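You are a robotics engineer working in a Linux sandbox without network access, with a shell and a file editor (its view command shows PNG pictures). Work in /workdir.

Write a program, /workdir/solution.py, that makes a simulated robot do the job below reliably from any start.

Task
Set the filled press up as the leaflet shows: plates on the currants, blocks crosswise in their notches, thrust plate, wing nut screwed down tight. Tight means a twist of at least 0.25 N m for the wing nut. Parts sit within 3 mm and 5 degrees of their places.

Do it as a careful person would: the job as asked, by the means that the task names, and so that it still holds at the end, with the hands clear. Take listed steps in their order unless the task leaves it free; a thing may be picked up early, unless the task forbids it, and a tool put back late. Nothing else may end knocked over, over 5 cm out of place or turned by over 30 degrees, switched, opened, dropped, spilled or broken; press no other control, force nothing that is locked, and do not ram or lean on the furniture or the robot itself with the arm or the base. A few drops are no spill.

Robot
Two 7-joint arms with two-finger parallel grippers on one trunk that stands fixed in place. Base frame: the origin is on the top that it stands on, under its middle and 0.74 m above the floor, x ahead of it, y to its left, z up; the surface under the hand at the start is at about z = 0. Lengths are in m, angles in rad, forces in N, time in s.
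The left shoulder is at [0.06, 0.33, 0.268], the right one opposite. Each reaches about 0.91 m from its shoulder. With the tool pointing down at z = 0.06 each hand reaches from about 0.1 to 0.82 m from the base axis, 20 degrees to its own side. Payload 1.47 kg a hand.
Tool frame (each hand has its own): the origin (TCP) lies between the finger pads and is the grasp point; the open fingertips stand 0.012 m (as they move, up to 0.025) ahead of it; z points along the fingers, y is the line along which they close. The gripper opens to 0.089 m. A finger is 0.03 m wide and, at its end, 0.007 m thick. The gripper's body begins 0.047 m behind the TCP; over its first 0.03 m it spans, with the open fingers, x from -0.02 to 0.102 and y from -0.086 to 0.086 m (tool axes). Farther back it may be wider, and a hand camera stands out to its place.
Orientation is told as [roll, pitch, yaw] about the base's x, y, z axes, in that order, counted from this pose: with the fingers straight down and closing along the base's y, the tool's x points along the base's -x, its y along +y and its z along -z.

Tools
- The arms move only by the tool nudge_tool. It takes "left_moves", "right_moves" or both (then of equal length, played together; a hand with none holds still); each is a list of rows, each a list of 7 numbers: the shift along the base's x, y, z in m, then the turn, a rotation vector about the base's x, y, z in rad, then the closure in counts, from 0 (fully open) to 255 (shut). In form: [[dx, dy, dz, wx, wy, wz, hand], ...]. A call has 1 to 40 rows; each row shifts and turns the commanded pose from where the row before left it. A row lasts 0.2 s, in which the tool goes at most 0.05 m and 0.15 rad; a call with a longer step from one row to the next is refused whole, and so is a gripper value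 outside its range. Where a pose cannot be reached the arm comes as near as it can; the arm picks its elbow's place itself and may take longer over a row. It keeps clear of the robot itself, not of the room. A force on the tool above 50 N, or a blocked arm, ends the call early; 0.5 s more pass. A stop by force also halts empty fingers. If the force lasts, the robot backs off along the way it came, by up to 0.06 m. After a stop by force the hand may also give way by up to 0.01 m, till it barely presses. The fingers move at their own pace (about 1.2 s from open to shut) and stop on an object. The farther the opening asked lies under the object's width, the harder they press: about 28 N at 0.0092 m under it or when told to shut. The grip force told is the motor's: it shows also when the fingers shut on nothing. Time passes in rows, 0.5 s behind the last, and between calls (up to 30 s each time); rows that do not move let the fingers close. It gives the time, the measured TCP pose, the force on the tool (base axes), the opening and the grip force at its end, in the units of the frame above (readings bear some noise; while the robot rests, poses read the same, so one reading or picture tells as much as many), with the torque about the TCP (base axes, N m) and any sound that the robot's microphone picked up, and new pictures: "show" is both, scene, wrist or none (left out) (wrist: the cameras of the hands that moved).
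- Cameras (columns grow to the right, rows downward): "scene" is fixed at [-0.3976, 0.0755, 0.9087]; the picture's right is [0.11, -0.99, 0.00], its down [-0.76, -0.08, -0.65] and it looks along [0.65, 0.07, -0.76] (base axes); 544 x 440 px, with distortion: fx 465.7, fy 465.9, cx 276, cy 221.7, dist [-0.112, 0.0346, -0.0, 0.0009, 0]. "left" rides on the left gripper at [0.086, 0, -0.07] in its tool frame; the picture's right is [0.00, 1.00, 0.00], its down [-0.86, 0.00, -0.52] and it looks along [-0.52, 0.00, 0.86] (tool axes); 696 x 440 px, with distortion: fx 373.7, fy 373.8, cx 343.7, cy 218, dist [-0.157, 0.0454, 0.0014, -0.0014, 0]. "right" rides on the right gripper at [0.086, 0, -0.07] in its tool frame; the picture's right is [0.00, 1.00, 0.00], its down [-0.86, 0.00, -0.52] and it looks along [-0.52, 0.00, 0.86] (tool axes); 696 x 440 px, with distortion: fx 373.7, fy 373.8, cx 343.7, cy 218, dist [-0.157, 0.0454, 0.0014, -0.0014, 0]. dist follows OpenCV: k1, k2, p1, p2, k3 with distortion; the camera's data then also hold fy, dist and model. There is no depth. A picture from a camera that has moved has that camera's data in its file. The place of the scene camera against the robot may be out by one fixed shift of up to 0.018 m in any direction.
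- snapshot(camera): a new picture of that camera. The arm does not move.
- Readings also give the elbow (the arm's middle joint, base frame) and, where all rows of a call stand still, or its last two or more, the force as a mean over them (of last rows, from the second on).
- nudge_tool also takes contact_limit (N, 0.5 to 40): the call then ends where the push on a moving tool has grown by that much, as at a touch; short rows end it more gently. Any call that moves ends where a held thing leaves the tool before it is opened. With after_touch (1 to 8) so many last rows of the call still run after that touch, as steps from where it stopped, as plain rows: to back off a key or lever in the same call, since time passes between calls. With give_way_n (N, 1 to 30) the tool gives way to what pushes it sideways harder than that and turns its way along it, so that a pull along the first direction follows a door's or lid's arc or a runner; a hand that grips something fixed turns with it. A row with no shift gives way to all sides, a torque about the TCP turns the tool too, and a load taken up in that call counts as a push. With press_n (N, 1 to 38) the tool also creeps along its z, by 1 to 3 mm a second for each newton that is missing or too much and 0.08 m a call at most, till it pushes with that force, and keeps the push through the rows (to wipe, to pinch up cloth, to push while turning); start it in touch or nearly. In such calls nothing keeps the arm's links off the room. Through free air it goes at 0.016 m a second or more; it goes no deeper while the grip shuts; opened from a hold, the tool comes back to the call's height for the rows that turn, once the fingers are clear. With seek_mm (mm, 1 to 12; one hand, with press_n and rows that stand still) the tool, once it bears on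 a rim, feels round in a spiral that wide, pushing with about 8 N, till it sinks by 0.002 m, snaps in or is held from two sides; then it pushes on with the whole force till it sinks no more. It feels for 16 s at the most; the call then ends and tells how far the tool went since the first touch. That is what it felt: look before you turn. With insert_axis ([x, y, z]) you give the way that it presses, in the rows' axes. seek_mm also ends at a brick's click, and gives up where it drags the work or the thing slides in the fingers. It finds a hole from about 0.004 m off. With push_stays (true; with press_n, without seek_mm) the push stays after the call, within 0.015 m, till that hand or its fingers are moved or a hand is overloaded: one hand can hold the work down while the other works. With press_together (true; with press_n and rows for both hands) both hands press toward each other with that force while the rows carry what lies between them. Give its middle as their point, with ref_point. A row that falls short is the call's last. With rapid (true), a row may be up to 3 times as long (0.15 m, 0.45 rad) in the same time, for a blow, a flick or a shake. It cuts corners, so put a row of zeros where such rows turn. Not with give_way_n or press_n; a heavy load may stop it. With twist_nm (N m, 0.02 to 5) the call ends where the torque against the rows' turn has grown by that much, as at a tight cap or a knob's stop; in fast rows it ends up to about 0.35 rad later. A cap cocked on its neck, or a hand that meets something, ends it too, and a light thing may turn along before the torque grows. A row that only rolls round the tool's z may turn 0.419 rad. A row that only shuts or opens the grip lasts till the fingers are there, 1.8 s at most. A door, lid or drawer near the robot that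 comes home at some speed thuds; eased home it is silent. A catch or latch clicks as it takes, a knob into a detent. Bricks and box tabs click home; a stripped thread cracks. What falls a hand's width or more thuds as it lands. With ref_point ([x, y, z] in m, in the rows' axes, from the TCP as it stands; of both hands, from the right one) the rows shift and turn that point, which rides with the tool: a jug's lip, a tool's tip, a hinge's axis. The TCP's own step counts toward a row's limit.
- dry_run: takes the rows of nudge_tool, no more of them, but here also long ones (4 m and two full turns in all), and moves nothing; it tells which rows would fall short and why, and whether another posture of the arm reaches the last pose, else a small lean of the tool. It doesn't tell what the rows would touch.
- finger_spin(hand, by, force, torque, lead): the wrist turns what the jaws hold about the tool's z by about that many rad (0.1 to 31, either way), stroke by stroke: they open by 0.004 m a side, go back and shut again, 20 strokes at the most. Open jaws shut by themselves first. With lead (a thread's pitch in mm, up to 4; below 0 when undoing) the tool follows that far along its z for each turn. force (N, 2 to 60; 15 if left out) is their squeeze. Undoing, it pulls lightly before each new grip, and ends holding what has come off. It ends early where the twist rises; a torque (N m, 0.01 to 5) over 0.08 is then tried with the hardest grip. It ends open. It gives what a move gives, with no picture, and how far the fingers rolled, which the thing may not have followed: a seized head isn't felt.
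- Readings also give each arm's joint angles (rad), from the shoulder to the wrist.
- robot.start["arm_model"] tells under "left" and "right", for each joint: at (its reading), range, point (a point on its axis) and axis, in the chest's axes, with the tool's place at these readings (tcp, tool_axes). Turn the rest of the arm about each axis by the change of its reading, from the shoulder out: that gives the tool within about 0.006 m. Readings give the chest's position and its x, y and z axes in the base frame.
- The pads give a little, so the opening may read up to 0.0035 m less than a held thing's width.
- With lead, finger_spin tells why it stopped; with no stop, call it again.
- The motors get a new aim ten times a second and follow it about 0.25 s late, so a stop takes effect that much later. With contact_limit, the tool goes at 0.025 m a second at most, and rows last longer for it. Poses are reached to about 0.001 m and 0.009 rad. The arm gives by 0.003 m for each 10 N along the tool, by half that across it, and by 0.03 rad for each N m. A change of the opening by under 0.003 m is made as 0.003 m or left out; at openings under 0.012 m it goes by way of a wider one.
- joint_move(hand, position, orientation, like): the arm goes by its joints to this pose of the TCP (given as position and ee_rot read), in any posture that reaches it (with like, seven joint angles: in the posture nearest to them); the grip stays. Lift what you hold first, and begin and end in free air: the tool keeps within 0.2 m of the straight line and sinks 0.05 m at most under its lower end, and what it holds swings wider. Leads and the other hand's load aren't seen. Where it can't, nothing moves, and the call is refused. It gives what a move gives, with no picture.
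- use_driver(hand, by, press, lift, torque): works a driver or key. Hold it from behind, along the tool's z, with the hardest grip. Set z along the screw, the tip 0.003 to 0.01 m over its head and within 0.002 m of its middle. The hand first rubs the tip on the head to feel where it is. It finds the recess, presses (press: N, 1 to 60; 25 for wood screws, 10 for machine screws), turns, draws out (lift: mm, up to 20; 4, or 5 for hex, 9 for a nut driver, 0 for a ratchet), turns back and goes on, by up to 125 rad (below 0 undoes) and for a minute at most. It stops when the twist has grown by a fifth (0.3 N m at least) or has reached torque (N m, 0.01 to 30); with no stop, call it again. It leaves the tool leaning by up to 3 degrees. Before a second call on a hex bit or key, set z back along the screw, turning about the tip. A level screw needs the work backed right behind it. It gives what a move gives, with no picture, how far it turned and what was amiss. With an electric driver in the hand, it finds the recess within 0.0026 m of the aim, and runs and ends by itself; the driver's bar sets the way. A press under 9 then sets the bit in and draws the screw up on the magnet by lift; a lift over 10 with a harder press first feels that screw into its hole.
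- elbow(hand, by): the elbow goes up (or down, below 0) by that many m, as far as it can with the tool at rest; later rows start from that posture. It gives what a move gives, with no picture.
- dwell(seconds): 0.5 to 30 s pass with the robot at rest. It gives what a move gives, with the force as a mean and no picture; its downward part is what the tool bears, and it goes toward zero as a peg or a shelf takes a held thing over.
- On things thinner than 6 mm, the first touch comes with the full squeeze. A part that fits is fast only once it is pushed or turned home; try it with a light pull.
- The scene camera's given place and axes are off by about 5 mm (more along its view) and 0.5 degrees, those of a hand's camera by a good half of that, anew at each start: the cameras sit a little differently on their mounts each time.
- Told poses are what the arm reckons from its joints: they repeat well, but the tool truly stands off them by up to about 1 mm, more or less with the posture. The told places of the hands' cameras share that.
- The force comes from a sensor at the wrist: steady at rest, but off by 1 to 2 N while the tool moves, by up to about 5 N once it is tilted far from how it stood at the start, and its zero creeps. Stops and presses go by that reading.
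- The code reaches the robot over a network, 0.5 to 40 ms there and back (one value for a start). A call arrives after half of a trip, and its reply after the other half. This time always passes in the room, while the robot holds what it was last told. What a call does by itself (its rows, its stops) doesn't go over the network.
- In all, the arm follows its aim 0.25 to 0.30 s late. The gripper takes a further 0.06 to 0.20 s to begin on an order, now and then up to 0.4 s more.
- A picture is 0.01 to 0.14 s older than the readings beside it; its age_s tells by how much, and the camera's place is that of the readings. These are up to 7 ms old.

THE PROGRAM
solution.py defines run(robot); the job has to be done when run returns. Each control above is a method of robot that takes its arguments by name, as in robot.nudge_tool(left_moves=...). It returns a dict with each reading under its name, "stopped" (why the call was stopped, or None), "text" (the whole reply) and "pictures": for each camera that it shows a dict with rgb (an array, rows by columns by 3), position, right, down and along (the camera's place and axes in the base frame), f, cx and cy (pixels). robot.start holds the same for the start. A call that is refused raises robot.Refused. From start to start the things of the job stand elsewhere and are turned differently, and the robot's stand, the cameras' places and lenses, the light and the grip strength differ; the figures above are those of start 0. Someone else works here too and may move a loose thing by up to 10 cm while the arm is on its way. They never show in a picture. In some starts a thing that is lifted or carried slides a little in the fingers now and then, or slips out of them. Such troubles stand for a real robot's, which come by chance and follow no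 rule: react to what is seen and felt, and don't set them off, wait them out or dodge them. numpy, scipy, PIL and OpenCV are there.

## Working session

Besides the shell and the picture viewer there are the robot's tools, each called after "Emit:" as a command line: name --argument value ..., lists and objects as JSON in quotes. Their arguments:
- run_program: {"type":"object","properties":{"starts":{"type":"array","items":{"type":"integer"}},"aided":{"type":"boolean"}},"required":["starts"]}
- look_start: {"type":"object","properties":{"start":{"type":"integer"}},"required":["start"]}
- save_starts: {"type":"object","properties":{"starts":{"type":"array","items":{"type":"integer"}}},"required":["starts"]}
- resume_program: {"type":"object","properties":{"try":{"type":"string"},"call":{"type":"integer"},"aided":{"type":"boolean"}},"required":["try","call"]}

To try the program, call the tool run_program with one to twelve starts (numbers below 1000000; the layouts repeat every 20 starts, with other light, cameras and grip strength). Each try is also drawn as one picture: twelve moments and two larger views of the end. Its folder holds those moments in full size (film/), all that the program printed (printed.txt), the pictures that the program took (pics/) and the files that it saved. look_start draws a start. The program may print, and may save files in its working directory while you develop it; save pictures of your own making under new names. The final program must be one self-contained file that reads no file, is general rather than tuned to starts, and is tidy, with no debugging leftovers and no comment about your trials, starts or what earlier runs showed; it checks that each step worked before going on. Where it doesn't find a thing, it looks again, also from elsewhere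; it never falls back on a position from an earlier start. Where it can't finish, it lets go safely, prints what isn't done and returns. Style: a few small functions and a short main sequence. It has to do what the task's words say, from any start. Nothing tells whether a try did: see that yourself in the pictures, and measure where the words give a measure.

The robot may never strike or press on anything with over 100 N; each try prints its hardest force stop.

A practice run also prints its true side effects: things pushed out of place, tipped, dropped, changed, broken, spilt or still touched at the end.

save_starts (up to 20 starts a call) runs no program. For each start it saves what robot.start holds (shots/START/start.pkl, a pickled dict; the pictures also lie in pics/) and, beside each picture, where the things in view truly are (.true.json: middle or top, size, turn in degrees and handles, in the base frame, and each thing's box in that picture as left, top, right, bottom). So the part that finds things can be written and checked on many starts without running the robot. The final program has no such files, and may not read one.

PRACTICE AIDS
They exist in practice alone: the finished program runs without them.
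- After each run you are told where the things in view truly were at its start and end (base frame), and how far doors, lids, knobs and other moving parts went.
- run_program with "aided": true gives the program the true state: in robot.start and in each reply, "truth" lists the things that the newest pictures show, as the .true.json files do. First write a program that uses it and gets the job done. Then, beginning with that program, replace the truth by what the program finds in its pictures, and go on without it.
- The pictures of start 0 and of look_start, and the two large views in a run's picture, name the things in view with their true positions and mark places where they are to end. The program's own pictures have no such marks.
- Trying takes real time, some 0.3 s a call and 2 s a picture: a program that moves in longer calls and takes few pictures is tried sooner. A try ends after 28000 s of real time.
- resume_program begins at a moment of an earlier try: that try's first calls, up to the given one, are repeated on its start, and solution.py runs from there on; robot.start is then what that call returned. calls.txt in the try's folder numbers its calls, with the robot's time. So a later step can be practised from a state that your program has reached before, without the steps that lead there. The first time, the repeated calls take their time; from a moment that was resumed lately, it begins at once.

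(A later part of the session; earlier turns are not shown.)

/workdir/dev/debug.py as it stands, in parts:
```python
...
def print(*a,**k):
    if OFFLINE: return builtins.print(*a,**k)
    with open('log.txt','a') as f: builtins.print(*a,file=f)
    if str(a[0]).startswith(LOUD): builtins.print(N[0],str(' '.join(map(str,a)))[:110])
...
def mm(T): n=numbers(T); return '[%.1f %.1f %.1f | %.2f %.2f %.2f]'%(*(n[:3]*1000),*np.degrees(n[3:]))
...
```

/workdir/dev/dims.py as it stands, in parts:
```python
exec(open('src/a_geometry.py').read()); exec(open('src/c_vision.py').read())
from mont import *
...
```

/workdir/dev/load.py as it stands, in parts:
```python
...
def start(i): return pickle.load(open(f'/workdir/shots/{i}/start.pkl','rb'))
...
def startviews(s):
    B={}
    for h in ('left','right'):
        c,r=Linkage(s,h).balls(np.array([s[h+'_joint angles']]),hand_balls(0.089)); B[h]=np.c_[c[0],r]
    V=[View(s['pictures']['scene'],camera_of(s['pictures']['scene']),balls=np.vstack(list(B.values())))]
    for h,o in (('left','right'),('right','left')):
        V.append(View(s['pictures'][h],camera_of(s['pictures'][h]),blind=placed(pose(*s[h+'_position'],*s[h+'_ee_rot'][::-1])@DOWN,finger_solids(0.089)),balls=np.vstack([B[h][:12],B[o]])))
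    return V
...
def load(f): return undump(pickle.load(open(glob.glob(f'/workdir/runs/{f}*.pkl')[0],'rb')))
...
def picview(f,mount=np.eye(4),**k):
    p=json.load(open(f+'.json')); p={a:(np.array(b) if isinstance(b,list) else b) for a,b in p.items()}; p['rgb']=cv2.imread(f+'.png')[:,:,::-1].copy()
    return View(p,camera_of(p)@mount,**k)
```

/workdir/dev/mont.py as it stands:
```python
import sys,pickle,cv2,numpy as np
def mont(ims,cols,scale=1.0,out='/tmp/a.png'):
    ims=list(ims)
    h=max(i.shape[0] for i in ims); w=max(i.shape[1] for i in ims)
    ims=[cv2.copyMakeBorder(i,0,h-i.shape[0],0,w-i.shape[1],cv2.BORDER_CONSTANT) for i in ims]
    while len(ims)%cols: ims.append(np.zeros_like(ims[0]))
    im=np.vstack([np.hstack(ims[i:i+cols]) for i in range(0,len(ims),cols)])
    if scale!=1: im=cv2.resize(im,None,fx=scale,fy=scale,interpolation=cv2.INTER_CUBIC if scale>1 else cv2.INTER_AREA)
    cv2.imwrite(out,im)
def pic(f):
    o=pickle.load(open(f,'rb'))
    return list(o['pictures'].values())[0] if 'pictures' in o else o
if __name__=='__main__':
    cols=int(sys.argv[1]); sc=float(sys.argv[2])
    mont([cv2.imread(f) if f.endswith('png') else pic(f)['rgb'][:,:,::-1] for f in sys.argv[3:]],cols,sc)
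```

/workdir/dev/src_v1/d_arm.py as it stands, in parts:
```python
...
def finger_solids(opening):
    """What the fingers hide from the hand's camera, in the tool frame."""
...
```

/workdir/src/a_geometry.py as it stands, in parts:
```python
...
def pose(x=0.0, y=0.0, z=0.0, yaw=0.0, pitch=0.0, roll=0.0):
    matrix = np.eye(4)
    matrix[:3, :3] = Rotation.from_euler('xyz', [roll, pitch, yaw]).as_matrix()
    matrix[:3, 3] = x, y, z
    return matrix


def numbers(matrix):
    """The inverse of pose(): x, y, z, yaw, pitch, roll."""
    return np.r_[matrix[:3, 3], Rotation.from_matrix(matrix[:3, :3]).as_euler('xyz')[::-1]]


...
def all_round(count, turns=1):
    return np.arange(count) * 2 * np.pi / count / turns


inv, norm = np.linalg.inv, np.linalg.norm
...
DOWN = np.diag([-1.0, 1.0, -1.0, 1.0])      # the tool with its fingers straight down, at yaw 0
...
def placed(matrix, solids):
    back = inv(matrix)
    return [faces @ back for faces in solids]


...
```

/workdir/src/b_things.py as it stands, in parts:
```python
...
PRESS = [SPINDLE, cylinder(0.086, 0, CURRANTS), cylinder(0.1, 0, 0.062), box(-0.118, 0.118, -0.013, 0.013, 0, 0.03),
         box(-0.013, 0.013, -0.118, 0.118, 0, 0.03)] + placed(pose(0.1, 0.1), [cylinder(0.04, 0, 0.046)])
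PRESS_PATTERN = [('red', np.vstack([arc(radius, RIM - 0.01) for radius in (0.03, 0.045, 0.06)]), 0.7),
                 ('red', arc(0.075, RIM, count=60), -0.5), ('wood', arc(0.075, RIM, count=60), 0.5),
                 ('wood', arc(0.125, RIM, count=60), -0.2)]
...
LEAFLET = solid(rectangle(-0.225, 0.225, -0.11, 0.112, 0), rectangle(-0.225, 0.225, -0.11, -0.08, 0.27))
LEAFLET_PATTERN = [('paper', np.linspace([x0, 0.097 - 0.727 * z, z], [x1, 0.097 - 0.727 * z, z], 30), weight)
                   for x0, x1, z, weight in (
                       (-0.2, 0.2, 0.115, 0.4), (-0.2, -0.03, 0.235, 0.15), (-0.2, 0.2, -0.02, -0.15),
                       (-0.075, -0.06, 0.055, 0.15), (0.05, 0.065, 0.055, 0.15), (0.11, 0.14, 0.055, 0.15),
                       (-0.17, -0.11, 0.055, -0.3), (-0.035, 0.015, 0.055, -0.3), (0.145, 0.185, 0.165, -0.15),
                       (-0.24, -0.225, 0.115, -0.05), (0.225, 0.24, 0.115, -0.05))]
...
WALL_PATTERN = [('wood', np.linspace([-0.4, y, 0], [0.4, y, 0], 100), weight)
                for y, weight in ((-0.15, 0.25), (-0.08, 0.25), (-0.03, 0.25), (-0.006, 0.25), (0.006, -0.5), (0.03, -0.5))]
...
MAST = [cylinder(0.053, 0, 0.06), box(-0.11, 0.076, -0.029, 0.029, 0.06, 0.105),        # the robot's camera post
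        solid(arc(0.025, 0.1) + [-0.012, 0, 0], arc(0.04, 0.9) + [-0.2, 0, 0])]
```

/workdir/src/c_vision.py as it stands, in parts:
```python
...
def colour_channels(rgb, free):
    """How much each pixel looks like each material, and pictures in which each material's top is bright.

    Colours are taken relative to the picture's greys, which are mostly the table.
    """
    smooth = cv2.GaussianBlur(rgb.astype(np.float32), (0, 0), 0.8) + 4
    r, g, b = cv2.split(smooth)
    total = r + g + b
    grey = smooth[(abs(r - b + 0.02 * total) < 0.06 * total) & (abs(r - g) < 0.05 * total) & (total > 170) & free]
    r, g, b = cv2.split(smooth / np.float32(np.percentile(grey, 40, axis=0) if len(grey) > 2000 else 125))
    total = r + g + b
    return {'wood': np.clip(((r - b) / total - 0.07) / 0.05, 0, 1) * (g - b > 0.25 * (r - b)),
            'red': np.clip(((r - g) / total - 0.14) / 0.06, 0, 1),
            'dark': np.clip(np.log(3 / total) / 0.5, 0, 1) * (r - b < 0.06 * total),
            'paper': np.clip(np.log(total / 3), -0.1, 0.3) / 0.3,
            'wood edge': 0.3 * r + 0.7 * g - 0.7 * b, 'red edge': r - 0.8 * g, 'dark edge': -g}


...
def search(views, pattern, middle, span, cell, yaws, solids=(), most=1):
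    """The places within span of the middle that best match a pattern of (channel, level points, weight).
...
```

```bash
cd /workdir && cat dev/build.py dev/debug.py dev/load.py dev/drops.py dev/resume.py; cat /tmp/t10.py; cat /tmp/all.sh; ls runs | tail -30
```

```text
"""build.py [--final] [extra.py]: joins src/ into solution.py"""
import glob,sys,re
final='--final' in sys.argv
text=''.join(open(f).read() for f in sorted(glob.glob('/workdir/src/*.py')))
if final: text=''.join(l for l in text.splitlines(True) if not l.rstrip().endswith('# DEBUG'))
else:
    text+='\n\n'+open('/workdir/dev/debug.py').read()
    for f in sys.argv[1:]: text+='\n\n'+open(f).read()
compile(text,'solution.py','exec'); open('/workdir/solution.py','w').write(text); print(len(text.splitlines()),'lines')
import pickle,builtins,time as _time,os as _os
np.set_printoptions(precision=4,suppress=True,linewidth=200)
LOUD=('Trying','Not done','The press','SLIP','BRING')
OFFLINE=_os.path.exists('/workdir/dev/load.py') and 'mont' in globals()
def print(*a,**k):
    if OFFLINE: return builtins.print(*a,**k)
    with open('log.txt','a') as f: builtins.print(*a,file=f)
    if str(a[0]).startswith(LOUD): builtins.print(N[0],str(' '.join(map(str,a)))[:110])
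_call=Bench.call; N=[0]; LIMIT=[10**9 if OFFLINE else 800]
def _c(self,control,**a):
    N[0]+=1
    if N[0]>LIMIT[0]: raise Impasse('too many calls')
    try: return _call(self,control,**a)
    except self.robot.Refused as e: print('   REFUSED',control,str(e)[:200]); raise
    finally:
        st=self.state.get('stopped')
        if st and 'changed by as much' not in str(st): print('   call',N[0],control,'stopped:',str(st)[:150])
        t=[l for l in self.state.get('text','').split('\n') if ('heard' in l or 'sound' in l)]
        if t and not OFFLINE: print('   call',N[0],t)
Bench.call=_c
def mm(T): n=numbers(T); return '[%.1f %.1f %.1f | %.2f %.2f %.2f]'%(*(n[:3]*1000),*np.degrees(n[3:]))
def _p(p): return p and (KINDS.index(p.kind),p.place,p.sure)
def _u(t): return t and Part(KINDS[t[0]],t[1],t[2])
def dump(bench,name=None,views=()):
    if OFFLINE: return
    views=[views] if isinstance(views,View) else views
    d=dict(press=bench.press,room=bench.room,on_table=bench.on_table,loose=list(map(_p,bench.loose)),stack=list(map(_p,bench.stack)),main=bench.arms.index(bench.main),
      arms=[(a.closure,_p(a.held),a.held_width,(a.parked,a.rest),a.lens,vars(a.linkage)) for a in bench.arms],state=bench.state,n=N[0],
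      views=[(v.picture,v.camera,v.blind,v.free) for v in views])
    pickle.dump(d,open(f'{N[0]:04d}_{name}.pkl','wb'))
def undump(d,robot=None):
    b=Bench.__new__(Bench); b.robot=robot; b.state=robot.start if robot else d['state']; b.press,b.room,b.on_table=d['press'],d['room'],d['on_table']
    b.loose=list(map(_u,d['loose'])); b.stack=list(map(_u,d['stack'])); b.arms=[]; b.blocked=[]
    for h,(c,held,w,pk,l,v) in zip(('left','right'),d['arms']):
        a=Arm.__new__(Arm); a.trail=[]; a.bench,a.hand,a.closure,a.held,a.held_width,(a.parked,a.rest),a.lens=b,h,c,_u(held),w,pk,l; a.linkage=Linkage.__new__(Linkage); vars(a.linkage).update(v); b.arms.append(a)
    b.main=b.arms[d['main']]; N[0]=d['n']; b.views=[]
    for pic_,cam,blind,free in d.get('views') or []:
        v=View(pic_,cam,blind); v.free=free; b.views.append(v)
    return b
import glob,sys,pickle,json,time
sys.path.insert(0,'/workdir/dev')
for _f in sorted(glob.glob('/workdir/src/*.py')): exec(compile(open(_f).read(),_f,'exec'))
from mont import mont,pic
np.set_printoptions(precision=4,suppress=True,linewidth=200)
def start(i): return pickle.load(open(f'/workdir/shots/{i}/start.pkl','rb'))
def truth(i):
    T={}
    for c in ('scene','left','right'):
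        for t in json.load(open(f'/workdir/shots/{i}/pics/000_{c}.true.json'))['things']: T[(t['name'],tuple(np.round(t['centre'],2)))]=t
    return list(T.values())
def startviews(s):
    B={}
    for h in ('left','right'):
        c,r=Linkage(s,h).balls(np.array([s[h+'_joint angles']]),hand_balls(0.089)); B[h]=np.c_[c[0],r]
    V=[View(s['pictures']['scene'],camera_of(s['pictures']['scene']),balls=np.vstack(list(B.values())))]
    for h,o in (('left','right'),('right','left')):
        V.append(View(s['pictures'][h],camera_of(s['pictures'][h]),blind=placed(pose(*s[h+'_position'],*s[h+'_ee_rot'][::-1])@DOWN,finger_solids(0.089)),balls=np.vstack([B[h][:12],B[o]])))
    return V
def shade(V):
    im=V.picture['rgb'][:,:,::-1].copy(); h,w=im.shape[:2]; p=V.picture
    uv=np.stack(np.meshgrid(np.arange(w),np.arange(h)),-1).reshape(-1,1,2).astype(float)
    n=cv2.undistortPoints(uv,np.array([[p['f'],0,p['cx']],[0,p['fy'],p['cy']],[0,0,1]]),p['dist']).reshape(-1,2)
    m=~V.shows(carry(V.camera,np.c_[n,np.ones(len(n))]*0.3)).reshape(h,w)
    im[m,1]=np.minimum(255,im[m,1].astype(int)+50); return im
exec(open('/workdir/dev/debug.py').read())
def load(f): return undump(pickle.load(open(glob.glob(f'/workdir/runs/{f}*.pkl')[0],'rb')))
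def over(view,items,crop=None,k=1.0,solids=()):
    im=view.picture['rgb'][:,:,::-1]; x0,y0,x1,y1=crop or (0,0,696,440); im=cv2.resize(im[y0:y1,x0:x1],None,fx=k,fy=k,interpolation=cv2.INTER_CUBIC)
    for (kind,place),c in zip(items,[(0,255,0),(255,0,0),(0,255,255),(255,255,0)]*5):
        P=carry(place,kind.edges[:,0]); P=P[view.shows(P,list(solids)+placed(place,kind.solids))]
        for q in view.project(P): cv2.circle(im,tuple(((q-[x0,y0]+0.5)*k-0.5).round().astype(int)),1,c,-1)
    return im
def picview(f,mount=np.eye(4),**k):
    p=json.load(open(f+'.json')); p={a:(np.array(b) if isinstance(b,list) else b) for a,b in p.items()}; p['rgb']=cv2.imread(f+'.png')[:,:,::-1].copy()
    return View(p,camera_of(p)@mount,**k)
import random,zlib
_c0=Bench.call; TRUTH={}
def _c1(self,control,**a):
    if N[0]>LIMIT[0]: raise SystemExit('too many calls')
    try: return _c0(self,control,**a)
    finally:
        if self.state.get('truth'): SEEN.append(self.state['truth'])
Bench.call=_c1; SEEN=[]; LIMIT=[420]
def drop(bench,kind,lo,hi,z):
    arm=bench.main
    def step(bench):
        if not take(bench,kind): return False
        a=random.uniform(0,6.28); r=random.uniform(lo,hi)
        ways=[(None,[bench.press@pose(r*np.cos(a+d),r*np.sin(a+d),z+up,yaw)@inv(arm.held.place)]) for yaw in [random.uniform(0,6.28) for _ in range(6)] for d in (0,1,2) for up in (0,0.02)]
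        arm.travel(arm.options(ways,bench.obstacles()))
        at=arm.tool()@arm.held.place; arm.held=None; arm.fingers(min(0.089,arm.held_width+0.014)); arm.back_off(0.05)
        x,y=at[:2,3]; point=np.array([x,y,RIM*(norm(bench.press[:2,3]-[x,y])<0.11)])
        SEEN.clear(); views=look_from_sides(bench,point,4)
        bench.state=dict(bench.state,drop=(KINDS.index(kind),point,at,list(SEEN)))
        dump(bench,'drop',views); builtins.print('DROP',N[0],kind.name,len(views))
        return True
    attempt(bench,'drop',step)
def run(robot):
    seed=zlib.crc32(np.array(robot.start['pictures']['scene']['rgb']).tobytes()); random.seed(seed)
    bench=Bench(robot); survey(bench); stage=seed%6; builtins.print('stage',stage)
    pair=lambda level,yaw:[bench.press @ pose(z=level, yaw=yaw + half) @ pose(y=NOTCH) for half in (0, np.pi)]
    try:
        if stage<=1:
            if stage==1: attempt(bench,'p',fill,PLATE,pair(CURRANTS,0)[:1])
            drop(bench,PLATE,0.05,0.08,0.16)
            if stage==0: drop(bench,PLATE,0.13,0.17,0.16)
            drop(bench,NUT,0.1,0.16,0.24); drop(bench,THRUST,0.1,0.16,0.24); drop(bench,BLOCK,0.1,0.15,0.17); drop(bench,BLOCK,0.1,0.15,0.17)
        else:
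            attempt(bench,'p',fill,PLATE,pair(CURRANTS,0)); level=CURRANTS+0.032
            if stage>=3: attempt(bench,'b',fill,BLOCK,pair(level-LAP,np.pi/2)); level+=0.014
            if stage>=5: attempt(bench,'b',fill,BLOCK,pair(level-LAP,np.pi)); level+=0.014
            drop(bench,BLOCK,0.03,0.06,level+0.03); drop(bench,NUT,0.0,0.04,0.255); drop(bench,THRUST,0.01,0.05,0.26)
            if stage<5: drop(bench,BLOCK,0.05,0.09,level+0.06)
    except (Trouble,SystemExit) as e: builtins.print('END',e)
"""resume.py DUMPGLOB extra.py: builds solution.py with a dump embedded as BLOB (pictures dropped)"""
import sys,glob,pickle,subprocess
d=pickle.load(open(glob.glob(f'/workdir/runs/{sys.argv[1]}*.pkl')[0],'rb')); d['state']=None; d['views']=None
open('/tmp/blob.py','w').write('BLOB=%r\n'%pickle.dumps(d))
subprocess.run(['python3','/workdir/dev/build.py','/tmp/blob.py']+sys.argv[2:]); print('call',d['n'])
exec(open('/workdir/dev/load.py').read())
def old(smooth,free):
    r,g,b=cv2.split(smooth); total=r+g+b
    grey = smooth[(abs(r - b + 0.02 * total) < 0.06 * total) & (abs(r - g) < 0.05 * total) & (total > 170) & free]
    return np.percentile(grey, 40, axis=0) if len(grey) > 2000 else np.full(3,125.)
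def wide(smooth,free):
    r,g,b=cv2.split(smooth); total=r+g+b
    grey = smooth[(abs(r - b) < 0.1 * total) & (abs(r - g) < 0.06 * total) & (total > 170) &(total<690)& free]
    return np.percentile(grey, 35, axis=0) if len(grey) > 2000 else np.full(3,125.)
def wide2(smooth,free):
    r,g,b=cv2.split(smooth); total=r+g+b
    grey = smooth[(abs(r - b) < 0.1 * total) & (abs(r - g) < 0.06 * total) & (total > 170) &(total<690)& free]
    if len(grey)<2000: return np.full(3,125.)
    t=grey.sum(1); lo,hi=np.percentile(t,[15,50]); return np.median(grey[(t>=lo)&(t<=hi)],axis=0)
rows=[]
def one(name,v,P):
    pts=carry(P,np.vstack([arc(r,0,count=80) for r in np.arange(0.13,0.3,0.01)])); pts=pts[v.shows(pts,placed(P,PRESS))]
    if len(pts)<150: return
    sm=cv2.GaussianBlur(v.picture['rgb'].astype(np.float32),(0,0),0.8)+4; c,r=v.pixels(pts); px=sm[r,c]; px=px[(px[:,0]-px[:,2])<0.13*px.sum(1)]
    if len(px)<100: return
    t=np.median(px,axis=0); out=[]
    for f in (old,wide,wide2):
        e=t/f(sm,v.free>0); out+=[np.log(e.mean()),(e[0]-e[2])/e.sum()]
    rows.append((name,t.sum(),(t[0]-t[2])/t.sum(),(t[0]-t[1])/t.sum(),*out))
for i in range(20):
    P=pickle.load(open(f'/workdir/dev/world{i}.pkl','rb'))[0]
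    for n,v in zip('slr',startviews(start(i))): one(f'{i}{n}',v,P)
for d in sorted(glob.glob('/workdir/runs/02[01]_*')):
    P=pickle.load(open(glob.glob(d+'/*survey.pkl')[0],'rb'))['press']
    for f in sorted(glob.glob(d+'/pics/*.png'))[:16]: one(d[-9:]+f[-14:-4],picview(f[:-4]),P)
A=np.array([r[1:] for r in rows]); print(len(A)); print(np.percentile(A,[0,1,5,50,95,99,100],axis=0).round(3))
for k in (3,5,7):
    print([(rows[j][0],A[j,k].round(2).item(),A[j,k+1].round(3).item()) for j in np.argsort(-abs(A[:,k])-5*abs(A[:,k+1]))[:6]])
export OMP_NUM_THREADS=1; (timeout 400 python3 -u $1 0 1 2 3 4 5 6 7 8 9 > /tmp/o1.txt 2>&1 &  timeout 400 python3 -u $1 10 11 12 13 14 15 16 17 18 19 > /tmp/o2.txt 2>&1; wait); cat /tmp/o1.txt /tmp/o2.txt | sed 's/ \[[0-9]*\]$//' | awk '/^==/{delete s} !s[$0]++' | cut -c1-200
011_start31
012_start13
012_start2
013_start2
014_start2
015_start2
016_start2
017_start2
018_start22
018_start4
019_start22
019_start4
020_start0
020_start1
020_start10
020_start12
020_start3
020_start5
020_start6
020_start7
020_start8
020_start9
021_start14
021_start15
021_start16
021_start17
021_start18
021_start19
021_start22
021_start24
```

```bash
cd /workdir && python3 - <<'E'
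p='src/c_vision.py'; s=open(p).read()
old=s[s.index("    grey = smooth[(abs(r - b + 0.02"):s.index("    total = r + g + b\n    return {")]
new='''    grey = smooth[(abs(r - b) < 0.1 * total) & (abs(r - g) < 0.06 * total) & (total > 170) & (total < 690) & free]
    grey = grey[np.argsort(grey.sum(1))[len(grey) // 7:len(grey) // 2]]
    r, g, b = cv2.split(smooth / np.float32(np.median(grey, axis=0) if len(grey) > 700 else 125))
'''
s=s.replace(old,new); open(p,'w').write(s)
E
ls runs/021_start18/pics | head -30; head -20 runs/021_start18/log.txt; ls /tmp/t*.py; cat /tmp/t9.py | head -40
```

```text
000_left.json
000_left.png
000_right.json
000_right.png
000_scene.json
000_scene.png
002_left.json
002_left.png
005_right.json
005_right.png
007_left.json
007_left.png
010_right.json
010_right.png
013_left.json
013_left.png
015_right.json
015_right.png
018_left.json
018_left.png
020_right.json
020_right.png
026_left.json
026_left.png
028_left.json
028_left.png
031_left.json
031_left.png
033_left.json
033_left.png
furniture 0.76512426 0.719882
furniture 0.7557064 0.7185855
furniture 0.7771517 0.648493
wall 0.37913063 [-410.0 165.0 0.0 | -90.00 0.00 0.00]
press 0.95 [450.0 -40.0 0.0 | 179.74 0.00 0.00] mount [1.9 0.1 -1.7 | 0.15 0.14 -0.13]
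survey ['block', 'block', 'block', 'block', 'block', 'block', 'plate']
TAKE pressing plate [30] 1 0
Trying again: neither hand can take the pressing plate as it lies.
  hunted 4794 [('0.00', '[588.1 -83.8 52.4 | 154.02 -18.66 5.81]'), ('0.14', '[566.5 -111.5 2.3 | -15.91 2.38 4.10]'), ('0.05', '[615.4 -140.2 33.2 | -7.16 2.76 177.97]')]
  examined ['[631.4 -130.9 0.0 | 166.46 0.00 0.00]']
TAKE pressing plate [36] 1 0
Trying again: neither hand can take the pressing plate as it lies.
  hunted 4842 [('0.20', '[564.5 -124.8 3.8 | -5.21 -1.06 2.29]'), ('0.24', '[570.5 -119.7 -2.9 | -9.16 -3.39 -0.04]'), ('0.23', '[556.6 -128.9 15.1 | -0.21 13.95 -3.47]')]
  examined ['[631.0 -130.6 0.0 | 166.61 0.00 0.00]']
TAKE pressing plate [43] 1 0
Trying again: neither hand can take the pressing plate as it lies.
  hunted 4771 [('0.21', '[579.9 -116.2 3.1 | -16.73 -4.00 0.70]'), ('0.20', '[565.8 -113.6 3.2 | 164.75 -3.17 -0.09]'), ('0.15', '[577.6 -116.5 63.1 | -119.68 1.09 176.78]')]
  examined ['[631.4 -130.5 0.0 | 167.00 0.00 0.00]']
TAKE pressing plate [50] 1 0
Trying again: neither hand can take the pressing plate as it lies.
/tmp/t.py
/tmp/t1.py
/tmp/t10.py
/tmp/t2.py
/tmp/t3.py
/tmp/t4.py
/tmp/t5.py
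/tmp/t6.py
/tmp/t7.py
/tmp/t8.py
/tmp/t9.py
exec(open('/workdir/dev/load.py').read())
s=start(18); V=startviews(s); b=load('021_start18/0030'); print([ (t['centre'],t['yaw'],t['size']) for t in truth(18) if t['name']=='leaflet'])
L=pickle.load(open('/workdir/dev/world18.pkl','rb'))[1]; print(mm(L))
more=[picview('/workdir/runs/021_start18/pics/'+n) for n in ('002_left','005_right','007_left','010_right')]
for name,vs in [('scene',V[:1]),('left',V[1:2]),('right',V[2:3]),('start',V),('all',V+more)]:
    print(name,[('%.2f'%a,mm(p)) for a,p in search(vs,LEAFLET_PATTERN,(0.5,0),0.75,0.008,all_round(90),MAST+placed(b.press,PRESS),2)])
ims=[]
for v in V+more[1:2]:
    im=cv2.cvtColor(np.uint8(np.clip(v.channel('paper')*190+64,0,255)),cv2.COLOR_GRAY2BGR)
    for ch,P,w in LEAFLET_PATTERN:
        for q in v.project(carry(L,P)): cv2.circle(im,tuple(q.round().astype(int)),2,(0,255,0) if w>0 else (0,0,255),-1)
    ims.append(im)
mont(ims,2,0.9)
for i in range(20):
    V=startviews(start(i)); P,L=pickle.load(open(f'/workdir/dev/world{i}.pkl','rb'))
    print(i,mm(inv(P)@L),[(t['centre'],t['yaw']) for t in truth(i) if t['name']=='leaflet'][:1],V[0].camera[:3,3])
```

```bash
cd /workdir && cat > /tmp/t11.py <<'E'
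exec(open('/workdir/dev/load.py').read())
for d in sorted(glob.glob('/workdir/runs/02[01]_*')):
    i=int(d.split('start')[1])
    P,L=pickle.load(open(f'/workdir/dev/world{i%20}.pkl','rb'))
    if i>=20: continue
    V=startviews(start(i))
    fs=[f for f in sorted(glob.glob(d+'/pics/*.png'))[3:7]]
    more=[picview(f[:-4]) for f in fs]
    for v in more: v.blind=placed(v.camera@inv(inv(pose(*start(i)['left_position'],*start(i)['left_ee_rot'][::-1])@DOWN)@V[1].camera),finger_solids(0.089))
    views=V+more
    sure, press = search(views, PRESS_PATTERN, (0.4, 0), 0.55, 0.005, [0], MAST)[0]
    ls=search(views, LEAFLET_PATTERN, (0.5, 0), 0.75, 0.008, all_round(90), MAST + placed(press, PRESS),60)
    plain, leaflet = ls[0]
    sec=max([a for a,p in ls if norm((p-leaflet)[:2,3])>0.15] or [0])
    yaws = numbers(leaflet)[3] + np.radians(np.arange(-25, 26))
    w, wall = search(views[1:], WALL_PATTERN, leaflet[:2, 3], 0.8, 0.006, yaws, MAST+placed(press,PRESS)+placed(leaflet,[LEAFLET]))[0]
    print(i,'%.2f %.2f (2nd %.2f) wall %.2f'%(sure,plain,sec,w),mm(inv(L)@leaflet),mm(inv(wall)@P),flush=True)
E
time python3 /tmp/t11.py
```

```text
0 0.75 1.03 (2nd 0.74) wall 0.83 [0.0 0.0 0.0 | -0.00 0.00 0.00] [209.3 427.1 0.0 | 180.00 0.00 0.00]
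1 0.68 1.14 (2nd 0.77) wall 0.82 [0.0 0.0 0.0 | 0.00 0.00 0.00] [281.4 431.3 0.0 | 180.00 0.00 0.00]
10 0.67 1.19 (2nd 0.91) wall 0.85 [0.0 0.0 0.0 | -0.00 0.00 0.00] [296.3 433.5 0.0 | 180.00 0.00 0.00]
12 0.74 1.19 (2nd 0.83) wall 0.83 [-0.0 0.0 0.0 | -0.00 0.00 0.00] [147.8 436.3 0.0 | 180.00 0.00 0.00]
3 0.68 1.10 (2nd 0.88) wall 0.91 [1.0 -11.3 0.0 | -4.00 0.00 0.00] [186.7 428.5 0.0 | -180.00 0.00 0.00]
5 0.72 1.27 (2nd 0.74) wall 0.87 [0.0 0.0 0.0 | 0.00 0.00 0.00] [150.6 429.2 0.0 | 180.00 0.00 0.00]
6 0.76 1.22 (2nd 0.75) wall 0.92 [0.0 -0.0 0.0 | 0.00 0.00 0.00] [49.7 435.8 0.0 | -179.00 0.00 0.00]
7 0.71 1.14 (2nd 0.70) wall 0.65 [7.4 8.5 0.0 | 8.00 0.00 0.00] [174.0 428.0 0.0 | 180.00 0.00 0.00]
8 0.71 1.18 (2nd 0.85) wall 0.80 [-11.3 0.6 0.0 | -8.00 0.00 0.00] [297.9 433.8 0.0 | -179.00 0.00 0.00]
9 0.77 1.25 (2nd 0.81) wall 0.85 [5.6 5.8 0.0 | -0.00 0.00 0.00] [220.6 434.2 0.0 | 180.00 0.00 0.00]
14 0.70 1.17 (2nd 0.86) wall 0.86 [0.0 0.0 0.0 | -8.00 0.00 0.00] [146.9 433.8 0.0 | 179.00 0.00 0.00]
15 0.70 1.18 (2nd 0.76) wall 0.84 [-4.9 6.3 0.0 | 0.00 0.00 0.00] [231.2 430.6 0.0 | 180.00 0.00 0.00]
16 0.63 1.17 (2nd 0.79) wall 0.81 [-0.0 0.0 0.0 | 0.00 0.00 0.00] [223.0 432.5 0.0 | -179.00 0.00 0.00]
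17 0.79 1.14 (2nd 0.85) wall 0.65 [8.0 16.0 0.0 | 4.00 0.00 0.00] [270.0 431.0 0.0 | 180.00 0.00 0.00]
18 0.72 1.10 (2nd 0.81) wall 0.81 [-8.0 0.0 0.0 | -4.00 0.00 0.00] [86.0 425.0 0.0 | 180.00 0.00 0.00]
19 0.75 1.18 (2nd 0.91) wall 0.89 [0.0 0.0 0.0 | -0.00 0.00 0.00] [248.2 432.0 0.0 | -180.00 0.00 0.00]
real	1m38.268s
user	2m47.235s
sys	0m3.149s
```

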